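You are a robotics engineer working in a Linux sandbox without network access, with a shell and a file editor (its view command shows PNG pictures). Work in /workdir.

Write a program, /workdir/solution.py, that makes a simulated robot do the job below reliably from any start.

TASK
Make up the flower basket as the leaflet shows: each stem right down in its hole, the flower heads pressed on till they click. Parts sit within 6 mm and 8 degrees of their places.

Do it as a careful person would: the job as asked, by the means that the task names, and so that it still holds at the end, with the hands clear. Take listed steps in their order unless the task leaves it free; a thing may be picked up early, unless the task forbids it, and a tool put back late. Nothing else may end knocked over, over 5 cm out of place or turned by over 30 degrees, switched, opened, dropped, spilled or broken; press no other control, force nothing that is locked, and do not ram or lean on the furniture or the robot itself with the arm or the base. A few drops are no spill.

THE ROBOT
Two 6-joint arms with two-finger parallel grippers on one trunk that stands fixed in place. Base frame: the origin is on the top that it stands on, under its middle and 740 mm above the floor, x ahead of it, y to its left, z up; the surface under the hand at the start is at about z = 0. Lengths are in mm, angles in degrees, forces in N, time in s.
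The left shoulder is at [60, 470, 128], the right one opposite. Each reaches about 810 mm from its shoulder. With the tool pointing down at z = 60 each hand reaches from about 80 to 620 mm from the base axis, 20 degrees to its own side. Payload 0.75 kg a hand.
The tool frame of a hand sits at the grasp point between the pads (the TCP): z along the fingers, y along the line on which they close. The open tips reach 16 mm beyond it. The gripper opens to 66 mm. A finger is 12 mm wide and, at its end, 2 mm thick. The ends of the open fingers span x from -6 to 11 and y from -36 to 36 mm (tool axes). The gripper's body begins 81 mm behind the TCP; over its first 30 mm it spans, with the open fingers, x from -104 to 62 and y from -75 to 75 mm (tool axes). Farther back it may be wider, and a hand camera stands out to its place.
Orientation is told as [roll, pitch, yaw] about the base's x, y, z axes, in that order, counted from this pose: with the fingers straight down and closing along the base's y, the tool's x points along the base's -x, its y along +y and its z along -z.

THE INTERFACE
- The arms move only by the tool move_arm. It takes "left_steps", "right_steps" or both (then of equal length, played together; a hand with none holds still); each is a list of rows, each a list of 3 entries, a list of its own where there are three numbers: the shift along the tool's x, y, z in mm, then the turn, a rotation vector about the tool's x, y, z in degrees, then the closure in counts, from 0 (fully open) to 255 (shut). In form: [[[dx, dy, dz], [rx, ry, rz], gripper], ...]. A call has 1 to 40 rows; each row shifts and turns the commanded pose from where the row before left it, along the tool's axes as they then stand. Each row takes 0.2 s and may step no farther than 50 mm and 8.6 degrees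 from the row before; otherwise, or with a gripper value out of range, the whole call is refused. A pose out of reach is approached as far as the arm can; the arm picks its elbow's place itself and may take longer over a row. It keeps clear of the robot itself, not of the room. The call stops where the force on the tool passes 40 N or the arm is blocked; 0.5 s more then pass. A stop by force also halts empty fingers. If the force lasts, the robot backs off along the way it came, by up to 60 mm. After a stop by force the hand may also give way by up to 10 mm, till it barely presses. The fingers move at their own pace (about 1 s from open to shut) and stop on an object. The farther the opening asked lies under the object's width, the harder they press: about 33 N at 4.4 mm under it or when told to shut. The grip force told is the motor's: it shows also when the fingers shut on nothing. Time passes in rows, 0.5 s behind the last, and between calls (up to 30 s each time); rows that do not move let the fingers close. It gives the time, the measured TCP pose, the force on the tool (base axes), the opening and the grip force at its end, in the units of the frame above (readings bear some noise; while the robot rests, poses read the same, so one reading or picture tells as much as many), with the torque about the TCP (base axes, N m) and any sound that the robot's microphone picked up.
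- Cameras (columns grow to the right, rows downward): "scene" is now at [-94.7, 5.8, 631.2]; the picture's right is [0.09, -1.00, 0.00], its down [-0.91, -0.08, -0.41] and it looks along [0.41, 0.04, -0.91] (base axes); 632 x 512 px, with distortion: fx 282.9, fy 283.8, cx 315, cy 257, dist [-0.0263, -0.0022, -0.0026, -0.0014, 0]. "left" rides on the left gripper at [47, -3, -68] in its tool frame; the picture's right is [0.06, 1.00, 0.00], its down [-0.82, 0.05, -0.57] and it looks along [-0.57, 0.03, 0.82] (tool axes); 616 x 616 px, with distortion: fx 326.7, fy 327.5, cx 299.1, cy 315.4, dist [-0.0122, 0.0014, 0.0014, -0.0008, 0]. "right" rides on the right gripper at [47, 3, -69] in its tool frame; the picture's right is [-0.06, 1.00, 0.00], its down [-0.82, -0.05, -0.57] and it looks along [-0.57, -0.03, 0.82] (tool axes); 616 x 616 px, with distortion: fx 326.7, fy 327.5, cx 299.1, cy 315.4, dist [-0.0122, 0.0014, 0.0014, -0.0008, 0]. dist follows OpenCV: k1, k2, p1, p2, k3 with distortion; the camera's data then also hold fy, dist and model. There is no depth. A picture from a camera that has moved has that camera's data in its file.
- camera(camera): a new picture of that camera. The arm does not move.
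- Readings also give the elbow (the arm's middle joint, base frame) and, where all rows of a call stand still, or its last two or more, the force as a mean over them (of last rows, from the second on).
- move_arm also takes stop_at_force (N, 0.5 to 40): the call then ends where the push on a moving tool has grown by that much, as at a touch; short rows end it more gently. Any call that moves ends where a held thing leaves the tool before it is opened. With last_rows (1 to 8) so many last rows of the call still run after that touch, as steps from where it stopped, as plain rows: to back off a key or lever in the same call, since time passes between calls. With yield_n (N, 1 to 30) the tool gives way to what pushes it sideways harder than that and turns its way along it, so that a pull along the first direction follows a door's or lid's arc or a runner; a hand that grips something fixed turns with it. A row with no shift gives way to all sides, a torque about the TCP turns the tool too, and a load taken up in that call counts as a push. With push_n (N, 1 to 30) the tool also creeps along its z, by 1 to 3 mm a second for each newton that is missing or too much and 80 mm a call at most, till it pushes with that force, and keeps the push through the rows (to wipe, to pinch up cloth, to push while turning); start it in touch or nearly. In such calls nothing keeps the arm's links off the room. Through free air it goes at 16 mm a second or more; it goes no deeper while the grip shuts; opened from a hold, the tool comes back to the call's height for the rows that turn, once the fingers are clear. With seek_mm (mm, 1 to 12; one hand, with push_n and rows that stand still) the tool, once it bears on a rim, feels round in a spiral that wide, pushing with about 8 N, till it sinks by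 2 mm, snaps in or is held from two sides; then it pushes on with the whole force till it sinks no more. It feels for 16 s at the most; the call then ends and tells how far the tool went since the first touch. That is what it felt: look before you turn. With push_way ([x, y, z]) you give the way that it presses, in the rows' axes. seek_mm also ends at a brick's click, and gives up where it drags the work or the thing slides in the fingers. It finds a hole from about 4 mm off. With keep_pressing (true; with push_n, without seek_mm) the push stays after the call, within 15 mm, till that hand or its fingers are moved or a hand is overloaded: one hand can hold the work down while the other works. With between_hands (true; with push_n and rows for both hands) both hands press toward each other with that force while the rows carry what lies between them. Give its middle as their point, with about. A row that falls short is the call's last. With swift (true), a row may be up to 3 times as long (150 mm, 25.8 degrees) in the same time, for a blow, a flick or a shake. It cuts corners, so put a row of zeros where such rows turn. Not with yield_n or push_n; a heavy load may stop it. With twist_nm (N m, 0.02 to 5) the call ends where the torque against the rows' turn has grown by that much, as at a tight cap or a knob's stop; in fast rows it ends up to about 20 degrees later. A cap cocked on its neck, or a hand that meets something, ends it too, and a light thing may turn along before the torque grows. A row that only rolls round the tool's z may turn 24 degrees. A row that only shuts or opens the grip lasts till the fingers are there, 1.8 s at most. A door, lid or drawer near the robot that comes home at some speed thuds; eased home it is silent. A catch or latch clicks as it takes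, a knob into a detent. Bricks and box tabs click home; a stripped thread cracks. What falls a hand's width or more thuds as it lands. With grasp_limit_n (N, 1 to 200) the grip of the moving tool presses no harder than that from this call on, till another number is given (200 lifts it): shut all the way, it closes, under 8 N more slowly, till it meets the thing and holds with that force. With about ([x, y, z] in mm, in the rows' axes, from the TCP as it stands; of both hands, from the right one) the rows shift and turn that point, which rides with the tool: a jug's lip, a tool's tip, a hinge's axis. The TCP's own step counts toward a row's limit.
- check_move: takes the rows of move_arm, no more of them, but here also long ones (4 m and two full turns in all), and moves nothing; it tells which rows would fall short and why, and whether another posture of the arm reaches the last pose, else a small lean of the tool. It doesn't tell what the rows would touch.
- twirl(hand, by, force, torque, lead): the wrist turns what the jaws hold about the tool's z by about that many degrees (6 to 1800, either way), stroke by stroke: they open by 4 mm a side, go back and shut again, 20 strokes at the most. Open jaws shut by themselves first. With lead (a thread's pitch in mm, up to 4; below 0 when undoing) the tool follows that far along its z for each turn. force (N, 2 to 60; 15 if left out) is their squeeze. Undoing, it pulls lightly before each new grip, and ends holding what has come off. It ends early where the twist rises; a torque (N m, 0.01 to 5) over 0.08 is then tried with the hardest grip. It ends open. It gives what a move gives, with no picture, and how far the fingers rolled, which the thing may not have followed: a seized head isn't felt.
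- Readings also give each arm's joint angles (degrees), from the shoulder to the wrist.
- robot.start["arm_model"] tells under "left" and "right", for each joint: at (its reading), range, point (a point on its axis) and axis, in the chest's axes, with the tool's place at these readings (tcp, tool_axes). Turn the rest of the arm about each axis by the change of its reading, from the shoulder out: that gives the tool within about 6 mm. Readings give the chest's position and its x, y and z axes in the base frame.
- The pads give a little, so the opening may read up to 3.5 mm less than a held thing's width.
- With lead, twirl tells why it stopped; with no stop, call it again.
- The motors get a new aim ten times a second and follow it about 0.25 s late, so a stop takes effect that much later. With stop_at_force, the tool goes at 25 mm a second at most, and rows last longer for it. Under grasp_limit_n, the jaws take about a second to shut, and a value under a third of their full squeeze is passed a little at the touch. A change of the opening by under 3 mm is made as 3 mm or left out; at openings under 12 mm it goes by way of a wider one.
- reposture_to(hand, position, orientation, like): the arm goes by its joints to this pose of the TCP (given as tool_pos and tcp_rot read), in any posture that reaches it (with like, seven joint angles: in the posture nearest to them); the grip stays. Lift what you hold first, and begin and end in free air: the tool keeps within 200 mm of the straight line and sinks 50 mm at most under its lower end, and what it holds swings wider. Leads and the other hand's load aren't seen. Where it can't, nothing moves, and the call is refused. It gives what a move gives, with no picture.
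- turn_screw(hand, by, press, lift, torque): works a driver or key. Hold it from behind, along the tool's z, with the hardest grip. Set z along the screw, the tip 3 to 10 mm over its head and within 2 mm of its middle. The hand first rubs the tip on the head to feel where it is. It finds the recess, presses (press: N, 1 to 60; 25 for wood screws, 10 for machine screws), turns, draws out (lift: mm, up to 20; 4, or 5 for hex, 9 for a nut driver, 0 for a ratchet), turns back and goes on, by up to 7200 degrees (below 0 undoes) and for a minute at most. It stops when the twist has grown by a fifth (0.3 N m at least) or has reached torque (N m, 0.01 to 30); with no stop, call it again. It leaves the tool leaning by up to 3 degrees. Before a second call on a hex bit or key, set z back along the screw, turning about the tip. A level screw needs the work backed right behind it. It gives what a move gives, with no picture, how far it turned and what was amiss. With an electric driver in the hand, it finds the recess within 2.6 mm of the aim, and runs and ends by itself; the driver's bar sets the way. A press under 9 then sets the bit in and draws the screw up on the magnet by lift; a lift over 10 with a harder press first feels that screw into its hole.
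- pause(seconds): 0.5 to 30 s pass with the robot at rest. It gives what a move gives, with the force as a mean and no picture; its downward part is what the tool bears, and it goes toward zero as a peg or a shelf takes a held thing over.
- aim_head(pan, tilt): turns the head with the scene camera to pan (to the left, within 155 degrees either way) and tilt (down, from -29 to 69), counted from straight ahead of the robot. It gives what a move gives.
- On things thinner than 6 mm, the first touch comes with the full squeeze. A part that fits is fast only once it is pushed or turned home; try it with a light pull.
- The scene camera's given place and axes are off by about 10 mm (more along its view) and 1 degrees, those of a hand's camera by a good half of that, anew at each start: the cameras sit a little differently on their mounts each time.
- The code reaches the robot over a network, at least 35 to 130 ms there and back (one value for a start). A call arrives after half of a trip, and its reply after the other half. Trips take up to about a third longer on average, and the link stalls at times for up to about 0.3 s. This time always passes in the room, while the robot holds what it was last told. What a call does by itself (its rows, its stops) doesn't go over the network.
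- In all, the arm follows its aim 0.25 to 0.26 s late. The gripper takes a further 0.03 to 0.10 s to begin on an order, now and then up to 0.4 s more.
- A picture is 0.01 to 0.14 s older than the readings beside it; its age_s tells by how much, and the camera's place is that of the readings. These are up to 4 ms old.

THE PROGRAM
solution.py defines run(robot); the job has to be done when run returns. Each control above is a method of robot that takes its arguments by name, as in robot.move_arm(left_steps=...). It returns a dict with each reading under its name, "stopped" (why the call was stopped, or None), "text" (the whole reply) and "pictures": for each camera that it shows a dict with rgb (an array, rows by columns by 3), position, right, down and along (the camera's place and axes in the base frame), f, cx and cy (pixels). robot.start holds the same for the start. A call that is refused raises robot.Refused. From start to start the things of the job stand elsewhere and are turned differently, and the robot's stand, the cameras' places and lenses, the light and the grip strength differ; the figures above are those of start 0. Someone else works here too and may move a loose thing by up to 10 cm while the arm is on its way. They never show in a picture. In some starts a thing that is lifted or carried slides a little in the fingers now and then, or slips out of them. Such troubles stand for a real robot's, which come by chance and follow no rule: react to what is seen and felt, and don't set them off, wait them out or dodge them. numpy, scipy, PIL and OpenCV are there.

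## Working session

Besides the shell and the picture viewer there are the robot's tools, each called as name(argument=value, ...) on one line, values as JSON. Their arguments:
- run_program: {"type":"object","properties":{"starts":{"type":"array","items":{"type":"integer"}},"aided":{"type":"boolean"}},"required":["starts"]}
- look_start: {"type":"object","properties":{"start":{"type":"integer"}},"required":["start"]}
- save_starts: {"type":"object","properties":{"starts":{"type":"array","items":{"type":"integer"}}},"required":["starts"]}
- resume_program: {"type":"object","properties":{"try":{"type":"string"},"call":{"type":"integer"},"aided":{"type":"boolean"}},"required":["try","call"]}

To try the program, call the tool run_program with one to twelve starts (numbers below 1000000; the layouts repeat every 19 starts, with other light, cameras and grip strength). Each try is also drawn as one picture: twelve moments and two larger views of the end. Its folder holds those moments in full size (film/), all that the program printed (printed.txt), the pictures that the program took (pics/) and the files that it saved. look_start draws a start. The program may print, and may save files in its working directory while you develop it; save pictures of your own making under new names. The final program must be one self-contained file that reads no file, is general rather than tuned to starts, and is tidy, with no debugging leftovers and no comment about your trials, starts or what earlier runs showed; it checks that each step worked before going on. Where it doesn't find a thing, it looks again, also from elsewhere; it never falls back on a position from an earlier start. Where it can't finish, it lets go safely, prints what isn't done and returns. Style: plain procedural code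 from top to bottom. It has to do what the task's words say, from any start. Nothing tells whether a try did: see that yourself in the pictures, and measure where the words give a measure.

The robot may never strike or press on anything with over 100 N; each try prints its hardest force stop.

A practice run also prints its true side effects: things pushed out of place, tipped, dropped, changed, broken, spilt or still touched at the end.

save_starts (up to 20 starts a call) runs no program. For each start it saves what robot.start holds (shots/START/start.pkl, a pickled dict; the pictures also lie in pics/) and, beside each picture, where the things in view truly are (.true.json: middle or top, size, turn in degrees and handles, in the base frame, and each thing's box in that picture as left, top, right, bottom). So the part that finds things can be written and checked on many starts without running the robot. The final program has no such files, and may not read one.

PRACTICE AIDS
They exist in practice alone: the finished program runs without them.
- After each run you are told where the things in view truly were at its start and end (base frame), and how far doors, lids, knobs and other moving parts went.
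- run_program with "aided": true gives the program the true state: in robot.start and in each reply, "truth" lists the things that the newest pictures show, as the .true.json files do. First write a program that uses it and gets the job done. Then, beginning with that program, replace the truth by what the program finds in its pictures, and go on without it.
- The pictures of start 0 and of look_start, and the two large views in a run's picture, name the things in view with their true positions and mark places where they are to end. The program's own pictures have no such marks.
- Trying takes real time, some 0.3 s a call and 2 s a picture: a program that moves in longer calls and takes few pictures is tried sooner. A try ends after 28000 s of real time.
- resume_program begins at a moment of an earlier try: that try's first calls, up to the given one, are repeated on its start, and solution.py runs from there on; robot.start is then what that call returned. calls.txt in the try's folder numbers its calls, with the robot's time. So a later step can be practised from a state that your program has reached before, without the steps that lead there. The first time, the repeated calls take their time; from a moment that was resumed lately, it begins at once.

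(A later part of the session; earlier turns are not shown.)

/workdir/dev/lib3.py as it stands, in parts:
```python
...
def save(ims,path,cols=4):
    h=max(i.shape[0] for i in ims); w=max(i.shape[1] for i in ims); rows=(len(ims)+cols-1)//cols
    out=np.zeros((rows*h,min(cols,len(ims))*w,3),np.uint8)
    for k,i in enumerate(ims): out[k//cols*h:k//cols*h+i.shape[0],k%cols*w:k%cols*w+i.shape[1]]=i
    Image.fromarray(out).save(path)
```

View /workdir/dev/end041.png

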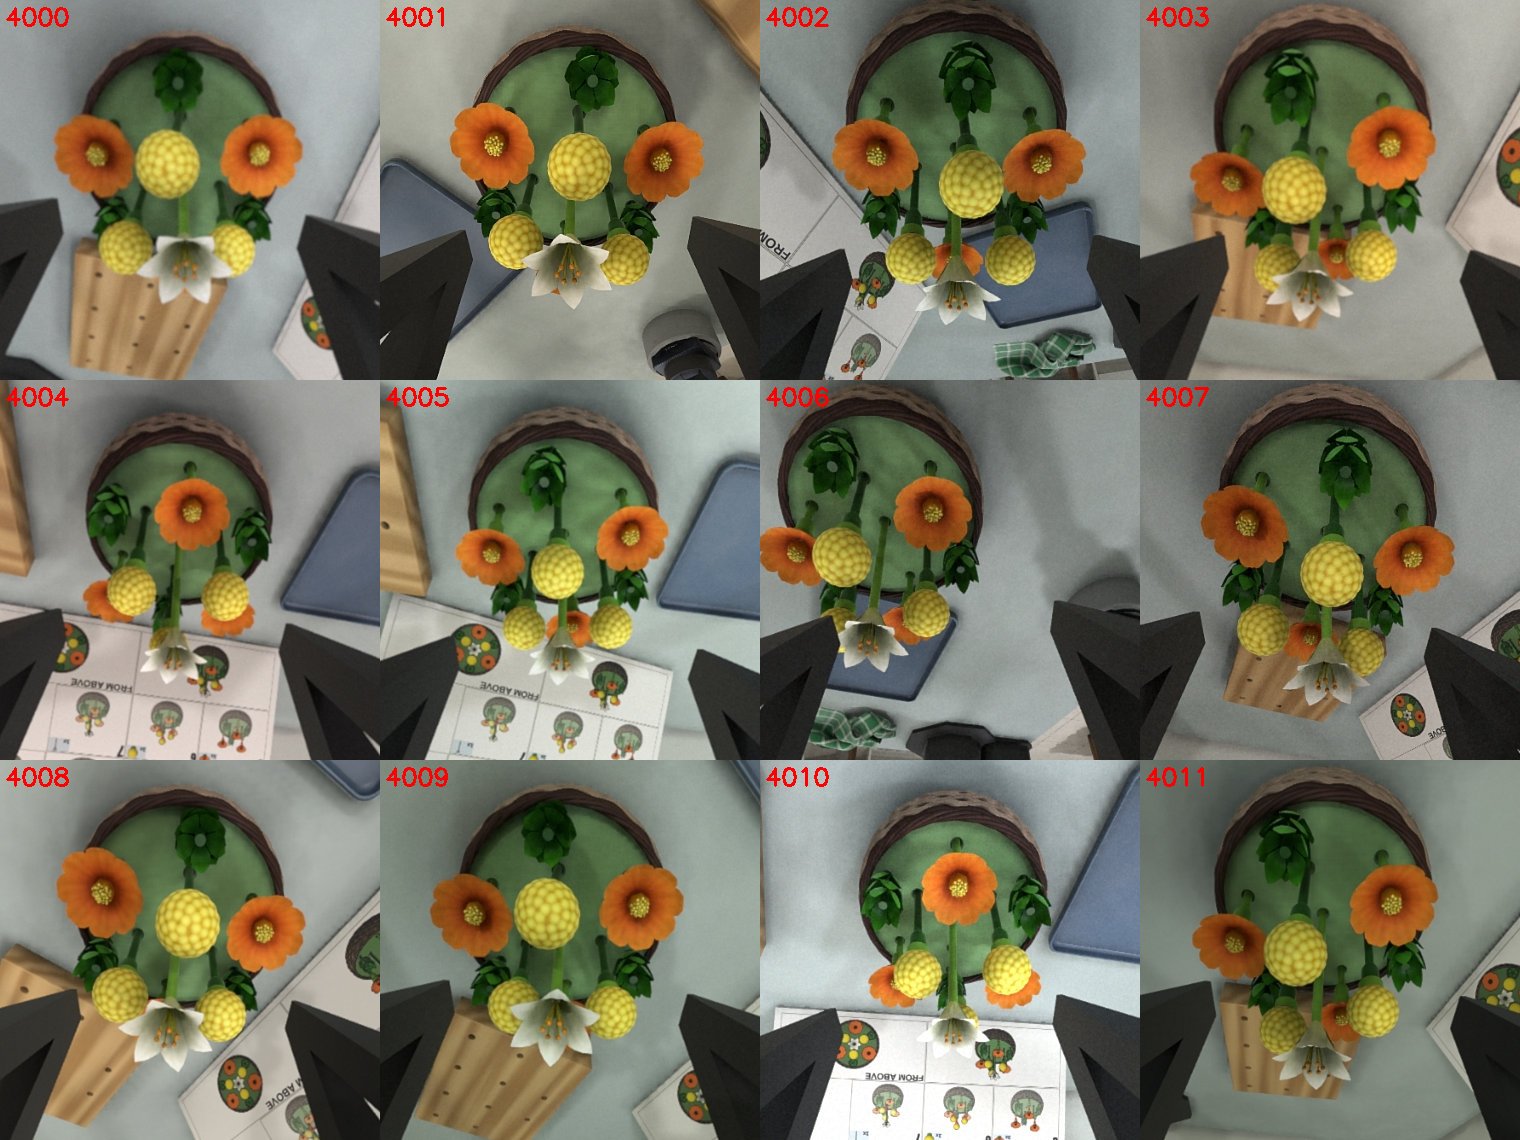

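run_program(starts=[4012,4013,4014,4015,4016,4017,4018])

```text
start 4012: the program ran to its end; ended at 806 s after 656 calls; force stops 0; side effects: none; picture: runs/042_start4012/film.png
truly, at the start (base frame, mm): foam-filled basket middle [327.0, 48.0, 31.0], turned -88.0 degrees; short stem middle [268.0, -131.0, 44.0], turned -92.0 degrees; long stem middle [326.0, -132.0, 59.0], turned -92.0 degrees; leaf sprig middle [263.0, -296.0, 48.0], turned -92.0 degrees; short stem middle [266.0, -186.0, 44.0], turned -92.0 degrees; long stem middle [324.0, -187.0, 59.0], turned -92.0 degrees; leaf sprig middle [436.0, -298.0, 10.0], turned 140.0 degrees; short stem middle [265.0, -241.0, 44.0], turned -92.0 degrees; long stem middle [323.0, -242.0, 59.0], turned -92.0 degrees; leaf sprig middle [306.0, -312.0, 50.0], turned 173.0 degrees; lily middle [381.0, -189.0, 89.0], turned -91.0 degrees; cosmos head middle [290.0, 335.0, 17.0], turned -89.0 degrees; pompom head middle [364.0, 337.0, 24.0], turned -89.0 degrees; cosmos head middle [291.0, 265.0, 17.0], turned -89.0 degrees; pompom head middle [365.0, 267.0, 24.0], turned -89.0 degrees; cosmos head middle [293.0, 195.0, 17.0], turned -89.0 degrees
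truly, at the end (base frame, mm): foam-filled basket middle [329.0, 51.0, 31.0], turned -88.0 degrees; short stem middle [355.0, 101.0, 62.0], turned -93.0 degrees; long stem middle [311.0, 80.0, 77.0], turned -88.0 degrees; leaf sprig middle [297.0, 103.0, 66.0], turned -154.0 degrees; short stem middle [274.0, 48.0, 62.0], turned -77.0 degrees; long stem middle [364.0, 52.0, 77.0], turned -107.0 degrees; leaf sprig middle [390.0, 53.0, 66.0], turned 80.0 degrees; short stem middle [360.0, 3.0, 62.0], turned -109.0 degrees; long stem middle [312.0, 21.0, 77.0], turned -70.0 degrees; leaf sprig middle [301.0, -5.0, 66.0], turned -165.0 degrees; lily middle [330.0, 52.0, 107.0], turned -72.0 degrees; cosmos head middle [355.0, 103.0, 107.0], turned -133.0 degrees; pompom head middle [364.0, 52.0, 144.0], turned -111.0 degrees; cosmos head middle [273.0, 48.0, 107.0], turned -162.0 degrees; pompom head middle [310.0, 80.0, 144.0], turned -111.0 degrees; cosmos head middle [360.0, 3.0, 107.0], turned -93.0 degrees

start 4013: the program ran to its end; ended at 855 s after 702 calls; force stops 0; side effects: none; picture: runs/042_start4013/film.png
truly, at the start (base frame, mm): foam-filled basket middle [323.0, 31.0, 31.0], turned -89.0 degrees; short stem middle [267.0, -132.0, 44.0], turned -90.0 degrees; long stem middle [325.0, -132.0, 59.0], turned -90.0 degrees; leaf sprig middle [248.0, -291.0, 50.0], turned -62.0 degrees; short stem middle [267.0, -187.0, 44.0], turned -90.0 degrees; long stem middle [325.0, -187.0, 59.0], turned -90.0 degrees; leaf sprig middle [325.0, -297.0, 48.0], turned -90.0 degrees; short stem middle [267.0, -242.0, 44.0], turned -90.0 degrees; long stem middle [325.0, -242.0, 59.0], turned -90.0 degrees; leaf sprig middle [419.0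, -327.0, 10.0], turned 158.0 degrees; lily middle [396.0, -28.0, 12.0], turned 142.0 degrees; cosmos head middle [280.0, 347.0, 17.0], turned -85.0 degrees; pompom head middle [353.0, 354.0, 24.0], turned -85.0 degrees; cosmos head middle [286.0, 277.0, 17.0], turned -85.0 degrees; pompom head middle [360.0, 284.0, 24.0], turned -85.0 degrees; cosmos head middle [293.0, 207.0, 17.0], turned -85.0 degrees
truly, at the end (base frame, mm): foam-filled basket middle [322.0, 31.0, 31.0], turned -90.0 degrees; short stem middle [266.0, 32.0, 62.0], turned -85.0 degrees; long stem middle [304.0, -1.0, 77.0], turned -82.0 degrees; leaf sprig middle [384.0, 30.0, 66.0], turned 82.0 degrees; short stem middle [350.0, -17.0, 62.0], turned -93.0 degrees; long stem middle [306.0, 63.0, 77.0], turned -70.0 degrees; leaf sprig middle [290.0, 85.0, 66.0], turned -75.0 degrees; short stem middle [350.0, 80.0, 62.0], turned -96.0 degrees; long stem middle [359.0, 32.0, 77.0], turned -122.0 degrees; leaf sprig middle [291.0, -22.0, 66.0], turned 64.0 degrees; lily middle [321.0, 29.0, 107.0], turned 3.0 degrees; cosmos head middle [349.0, 81.0, 107.0], turned -55.0 degrees; pompom head middle [361.0, 32.0, 144.0], turned -108.0 degrees; cosmos head middle [349.0, -16.0, 107.0], turned -107.0 degrees; pompom head middle [307.0, 65.0, 144.0], turned -165.0 degrees; cosmos head middle [265.0, 33.0, 107.0], turned 5.0 degrees
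Trouble: the basket has been moved
Trouble: the pompom head is not where it was

start 4014: the program ran to its end; ended at 724 s after 624 calls; force stops 0; side effects: none; picture: runs/042_start4014/film.png
truly, at the start (base frame, mm): foam-filled basket middle [327.0, 31.0, 31.0], turned 77.0 degrees; short stem middle [260.0, -140.0, 44.0], turned -84.0 degrees; long stem middle [318.0, -134.0, 59.0], turned -84.0 degrees; leaf sprig middle [278.0, -304.0, 48.0], turned -84.0 degrees; short stem middle [266.0, -195.0, 44.0], turned -84.0 degrees; long stem middle [324.0, -189.0, 59.0], turned -84.0 degrees; leaf sprig middle [514.0, -125.0, 10.0], turned -143.0 degrees; short stem middle [272.0, -249.0, 44.0], turned -84.0 degrees; long stem middle [330.0, -243.0, 59.0], turned -84.0 degrees; leaf sprig middle [336.0, -298.0, 48.0], turned -8.0 degrees; lily middle [381.0, -183.0, 89.0], turned -84.0 degrees; cosmos head middle [279.0, 345.0, 17.0], turned -84.0 degrees; pompom head middle [353.0, 352.0, 24.0], turned -84.0 degrees; cosmos head middle [286.0, 275.0, 17.0], turned -84.0 degrees; pompom head middle [360.0, 282.0, 24.0], turned -84.0 degrees; cosmos head middle [293.0, 205.0, 17.0], turned -84.0 degrees
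truly, at the end (base frame, mm): foam-filled basket middle [328.0, 33.0, 31.0], turned 78.0 degrees; short stem middle [382.0, 21.0, 62.0], turned -83.0 degrees; long stem middle [294.0, 40.0, 77.0], turned -79.0 degrees; leaf sprig middle [371.0, 78.0, 66.0], turned -85.0 degrees; short stem middle [290.0, -9.0, 62.0], turned -77.0 degrees; long stem middle [351.0, 59.0, 77.0], turned -57.0 degrees; leaf sprig middle [348.0, -27.0, 66.0], turned 174.0 degrees; short stem middle [310.0, 86.0, 62.0], turned -63.0 degrees; long stem middle [338.0, 0.0, 77.0], turned -42.0 degrees; leaf sprig middle [267.0, 45.0, 66.0], turned 29.0 degrees; lily middle [328.0, 32.0, 107.0], turned -73.0 degrees; cosmos head middle [308.0, 86.0, 107.0], turned -97.0 degrees; pompom head middle [294.0, 41.0, 144.0], turned -115.0 degrees; cosmos head middle [380.0, 21.0, 107.0], turned 30.0 degrees; pompom head middle [350.0, 61.0, 144.0], turned -105.0 degrees; cosmos head middle [290.0, -9.0, 107.0], turned -100.0 degrees

start 4015: the program ran to its end; ended at 725 s after 626 calls; force stops 0; side effects: none; picture: runs/042_start4015/film.png
truly, at the start (base frame, mm): foam-filled basket middle [338.0, -6.0, 31.0], turned -92.0 degrees; short stem middle [277.0, -178.0, 44.0], turned -92.0 degrees; long stem middle [335.0, -180.0, 59.0], turned -92.0 degrees; leaf sprig middle [271.0, -343.0, 48.0], turned -92.0 degrees; short stem middle [275.0, -233.0, 44.0], turned -92.0 degrees; long stem middle [333.0, -235.0, 59.0], turned -92.0 degrees; leaf sprig middle [355.0, -517.0, 10.0], turned -109.0 degrees; short stem middle [273.0, -288.0, 44.0], turned -92.0 degrees; long stem middle [331.0, -290.0, 59.0], turned -92.0 degrees; leaf sprig middle [555.0,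 -232.0, 11.0], turned 128.0 degrees; lily middle [446.0, -194.0, 12.0], turned -162.0 degrees; cosmos head middle [289.0, 285.0, 17.0], turned -90.0 degrees; pompom head middle [363.0, 285.0, 24.0], turned -90.0 degrees; cosmos head middle [289.0, 215.0, 17.0], turned -90.0 degrees; pompom head middle [363.0, 215.0, 24.0], turned -90.0 degrees; cosmos head middle [289.0, 145.0, 17.0], turned -90.0 degrees
truly, at the end (base frame, mm): foam-filled basket middle [338.0, -5.0, 31.0], turned -93.0 degrees; short stem middle [363.0, -54.0, 62.0], turned -82.0 degrees; long stem middle [320.0, -34.0, 77.0], turned -81.0 degrees; leaf sprig middle [309.0, 50.0, 66.0], turned -59.0 degrees; short stem middle [282.0, -2.0, 62.0], turned -88.0 degrees; long stem middle [322.0, 27.0, 77.0], turned -72.0 degrees; leaf sprig middle [305.0, -58.0, 66.0], turned -20.0 degrees; short stem middle [368.0, 42.0, 62.0], turned -80.0 degrees; long stem middle [373.0, -7.0, 77.0], turned -62.0 degrees; leaf sprig middle [400.0, -8.0, 66.0], turned -105.0 degrees; lily middle [340.0, -7.0, 107.0], turned 141.0 degrees; cosmos head middle [281.0, -1.0, 107.0], turned -58.0 degrees; pompom head middle [322.0, 29.0, 144.0], turned -119.0 degrees; cosmos head middle [367.0, 44.0, 107.0], turned -153.0 degrees; pompom head middle [373.0, -7.0, 144.0], turned -103.0 degrees; cosmos head middle [363.0, -53.0, 107.0], turned -39.0 degrees

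start 4016: the program ran to its end; ended at 733 s after 593 calls; force stops 0; side effects: none; picture: runs/042_start4016/film.png
truly, at the start (base frame, mm): foam-filled basket middle [304.0, 37.0, 31.0], turned -98.0 degrees; short stem middle [248.0, -117.0, 44.0], turned -93.0 degrees; long stem middle [306.0, -121.0, 59.0], turned -93.0 degrees; leaf sprig middle [298.0, -285.0, 48.0], turned 123.0 degrees; short stem middle [246.0, -172.0, 44.0], turned -93.0 degrees; long stem middle [303.0, -175.0, 59.0], turned -93.0 degrees; leaf sprig middle [379.0, -292.0, 50.0], turned 61.0 degrees; short stem middle [243.0, -227.0, 44.0], turned -93.0 degrees; long stem middle [300.0, -230.0, 59.0], turned -93.0 degrees; leaf sprig middle [358.0, -233.0, 48.0], turned -93.0 degrees; lily middle [360.0, -179.0, 89.0], turned -93.0 degrees; cosmos head middle [262.0, 334.0, 17.0], turned -83.0 degrees; pompom head middle [336.0, 343.0, 24.0], turned -83.0 degrees; cosmos head middle [271.0, 264.0, 17.0], turned -83.0 degrees; pompom head middle [344.0, 273.0, 24.0], turned -83.0 degrees; cosmos head middle [279.0, 195.0, 17.0], turned -83.0 degrees
truly, at the end (base frame, mm): foam-filled basket middle [305.0, 37.0, 31.0], turned -97.0 degrees; short stem middle [249.0, 45.0, 62.0], turned -79.0 degrees; long stem middle [284.0, 11.0, 77.0], turned -43.0 degrees; leaf sprig middle [280.0, 95.0, 66.0], turned 131.0 degrees; short stem middle [326.0, -15.0, 62.0], turned -104.0 degrees; long stem middle [339.0, 34.0, 77.0], turned -91.0 degrees; leaf sprig middle [267.0, -13.0, 66.0], turned -81.0 degrees; short stem middle [339.0, 83.0, 62.0], turned -36.0 degrees; long stem middle [292.0, 70.0, 77.0], turned -80.0 degrees; leaf sprig middle [366.0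, 30.0, 66.0], turned -157.0 degrees; lily middle [302.0, 38.0, 107.0], turned -101.0 degrees; cosmos head middle [326.0, -15.0, 107.0], turned -103.0 degrees; pompom head middle [285.0, 13.0, 144.0], turned -119.0 degrees; cosmos head middle [338.0, 84.0, 107.0], turned -161.0 degrees; pompom head middle [292.0, 70.0, 144.0], turned -102.0 degrees; cosmos head middle [248.0, 46.0, 107.0], turned 4.0 degrees

start 4017: the program ran to its end; ended at 766 s after 621 calls; force stops 0; side effects: none; picture: runs/042_start4017/film.png
truly, at the start (base frame, mm): foam-filled basket middle [334.0, 5.0, 31.0], turned -161.0 degrees; short stem middle [273.0, -136.0, 44.0], turned -91.0 degrees; long stem middle [331.0, -136.0, 59.0], turned -91.0 degrees; leaf sprig middle [271.0, -301.0, 48.0], turned -91.0 degrees; short stem middle [272.0, -191.0, 44.0], turned -91.0 degrees; long stem middle [330.0, -191.0, 59.0], turned -91.0 degrees; leaf sprig middle [329.0, -301.0, 48.0], turned -91.0 degrees; short stem middle [271.0, -246.0, 44.0], turned -91.0 degrees; long stem middle [329.0, -246.0, 59.0], turned -91.0 degrees; leaf sprig middle [387.0, -247.0, 48.0], turned -91.0 degrees; lily middle [387.0, -192.0, 89.0], turned -91.0 degrees; cosmos head middle [264.0, 318.0, 17.0], turned -82.0 degrees; pompom head middle [337.0, 329.0, 24.0], turned -82.0 degrees; cosmos head middle [274.0, 249.0, 17.0], turned -82.0 degrees; pompom head middle [347.0, 260.0, 24.0], turned -82.0 degrees; cosmos head middle [284.0, 180.0, 17.0], turned -82.0 degrees
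truly, at the end (base frame, mm): foam-filled basket middle [334.0, 4.0, 31.0], turned -159.0 degrees; short stem middle [390.0, -5.0, 62.0], turned -95.0 degrees; long stem middle [346.0, -29.0, 77.0], turned -30.0 degrees; leaf sprig middle [274.0, 13.0, 66.0], turned -84.0 degrees; short stem middle [314.0, 57.0, 62.0], turned -83.0 degrees; long stem middle [299.0, 10.0, 77.0], turned -117.0 degrees; leaf sprig middle [372.0, 52.0, 66.0], turned -67.0 degrees; short stem middle [299.0, -40.0, 62.0], turned -102.0 degrees; long stem middle [356.0, 32.0, 77.0], turned -78.0 degrees; leaf sprig middle [356.0, -53.0, 66.0], turned 145.0 degrees; lily middle [332.0, 3.0, 107.0], turned -79.0 degrees; cosmos head middle [390.0, -5.0, 107.0], turned -127.0 degrees; pompom head middle [356.0, 34.0, 144.0], turned -106.0 degrees; cosmos head middle [313.0, 58.0, 107.0], turned -94.0 degrees; pompom head middle [297.0, 11.0, 144.0], turned -114.0 degrees; cosmos head middle [299.0, -40.0, 107.0], turned -74.0 degrees

start 4018: the program ran to its end; ended at 724 s after 628 calls; force stops 0; side effects: none; picture: runs/042_start4018/film.png
truly, at the start (base frame, mm): foam-filled basket middle [324.0, -83.0, 31.0], turned -97.0 degrees; short stem middle [267.0, -232.0, 44.0], turned -90.0 degrees; long stem middle [325.0, -232.0, 59.0], turned -90.0 degrees; leaf sprig middle [267.0, -397.0, 48.0], turned -90.0 degrees; short stem middle [267.0, -287.0, 44.0], turned -90.0 degrees; long stem middle [325.0, -287.0, 59.0], turned -90.0 degrees; leaf sprig middle [325.0, -397.0, 48.0], turned -90.0 degrees; short stem middle [267.0, -342.0, 44.0], turned -90.0 degrees; long stem middle [325.0, -342.0, 59.0], turned -90.0 degrees; leaf sprig middle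 [436.0, -195.0, 10.0], turned -149.0 degrees; lily middle [382.0, -288.0, 89.0], turned -90.0 degrees; cosmos head middle [285.0, 253.0, 17.0], turned -92.0 degrees; pompom head middle [359.0, 250.0, 24.0], turned -92.0 degrees; cosmos head middle [282.0, 183.0, 17.0], turned -92.0 degrees; pompom head middle [356.0, 180.0, 24.0], turned -92.0 degrees; cosmos head middle [279.0, 113.0, 17.0], turned -92.0 degrees
truly, at the end (base frame, mm): foam-filled basket middle [325.0, -82.0, 31.0], turned -97.0 degrees; short stem middle [359.0, -37.0, 62.0], turned -87.0 degrees; long stem middle [304.0, -111.0, 77.0], turned -72.0 degrees; leaf sprig middle [386.0, -90.0, 66.0], turned -69.0 degrees; long stem middle [360.0, -87.0, 77.0], turned -108.0 degrees; leaf sprig middle [301.0, -25.0, 66.0], turned -50.0 degrees; short stem middle [269.0, -75.0, 62.0], turned -63.0 degrees; long stem middle [310.0, -49.0, 77.0], turned -57.0 degrees; leaf sprig middle [288.0, -133.0, 66.0], turned 31.0 degrees; lily middle [324.0, -80.0, 107.0], turned -62.0 degrees; cosmos head middle [345.0, -133.0, 107.0], turned -138.0 degrees; pompom head middle [308.0, -48.0, 144.0], turned -116.0 degrees; cosmos head middle [269.0, -75.0, 107.0], turned 11.0 degrees; pompom head middle [305.0, -113.0, 144.0], turned -116.0 degrees; cosmos head middle [359.0, -37.0, 107.0], turned -138.0 degrees; pompom head middle [362.0, -89.0, 144.0], turned -98.0 degrees
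```

```bash
cd /workdir && md5sum solution.py runs/042_start4018/solution.py; grep -c . runs/04[12]_*/printed.txt | grep -v ':0'; grep -l 'Not done' runs/04[12]_*/printed.txt; python - <<'EOF'
import glob,os,json,numpy as np,cv2
from PIL import Image
ims=[]
for r in sorted(glob.glob('/workdir/runs/042_*')):
    pics=sorted(glob.glob(r+'/pics/*.png'),key=lambda p:int(os.path.basename(p).split('_')[0]))
    im=np.array(Image.open(pics[-1]).convert('RGB'))[20:400,110:490].copy()
    cv2.putText(im,r[-4:],(5,25),0,.8,(255,0,0),2); ims.append(im)
last=sorted(glob.glob('/workdir/runs/042_start4013/film/*'))[-1]
ims.append(cv2.resize(np.array(Image.open(last).convert('RGB')),(380,380),interpolation=cv2.INTER_AREA))
Image.fromarray(np.vstack([np.hstack(ims[i:i+4]) for i in (0,4)])).save('/workdir/dev/end042.png')
EOF
```

```text
20b159f10e46799aec5767727f9f574c  solution.py
20b159f10e46799aec5767727f9f574c  runs/042_start4018/solution.py
runs/041_start4004/printed.txt:1
runs/041_start4009/printed.txt:1
runs/041_start4010/printed.txt:1
runs/042_start4013/printed.txt:2
```

View /workdir/dev/end042.png

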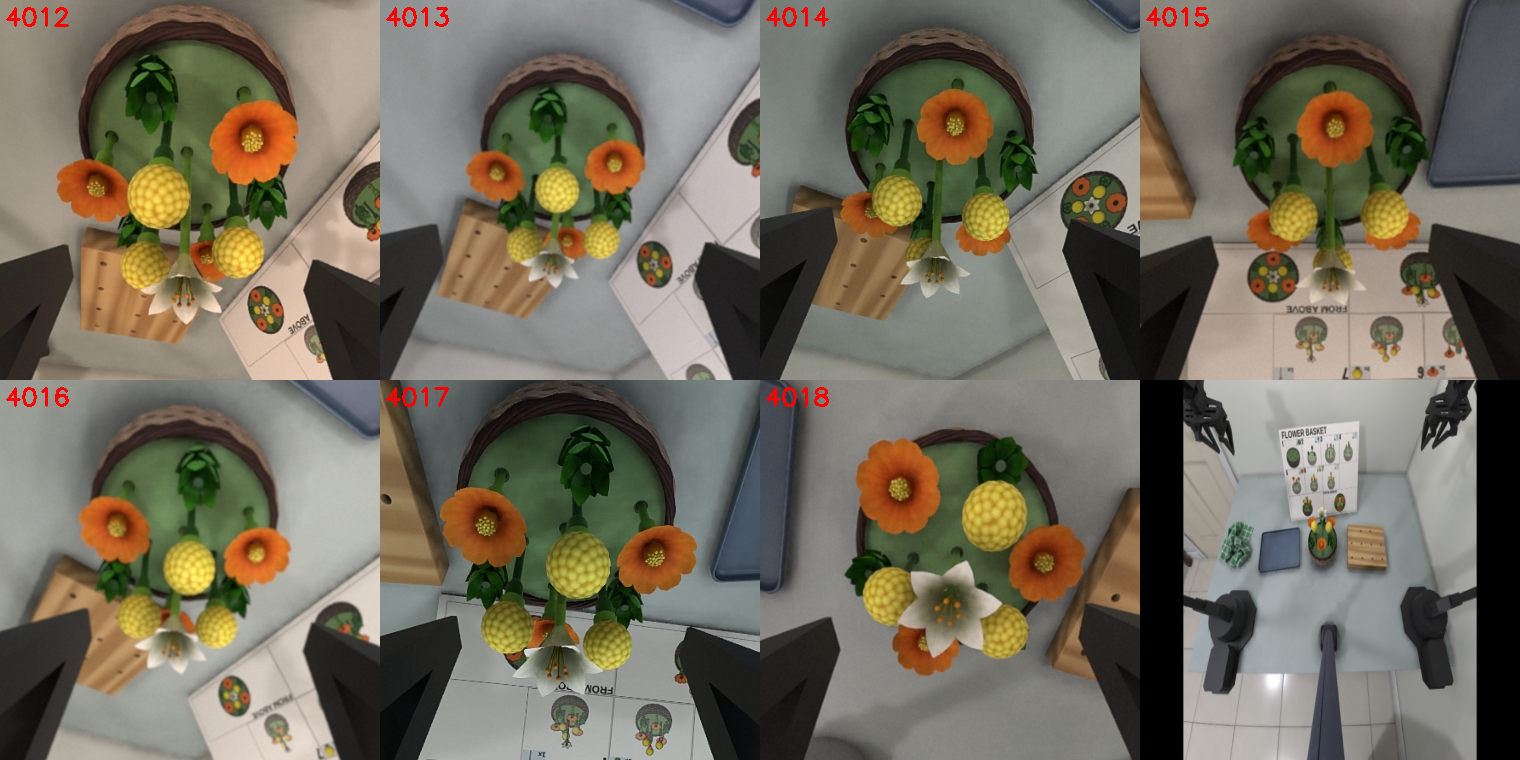

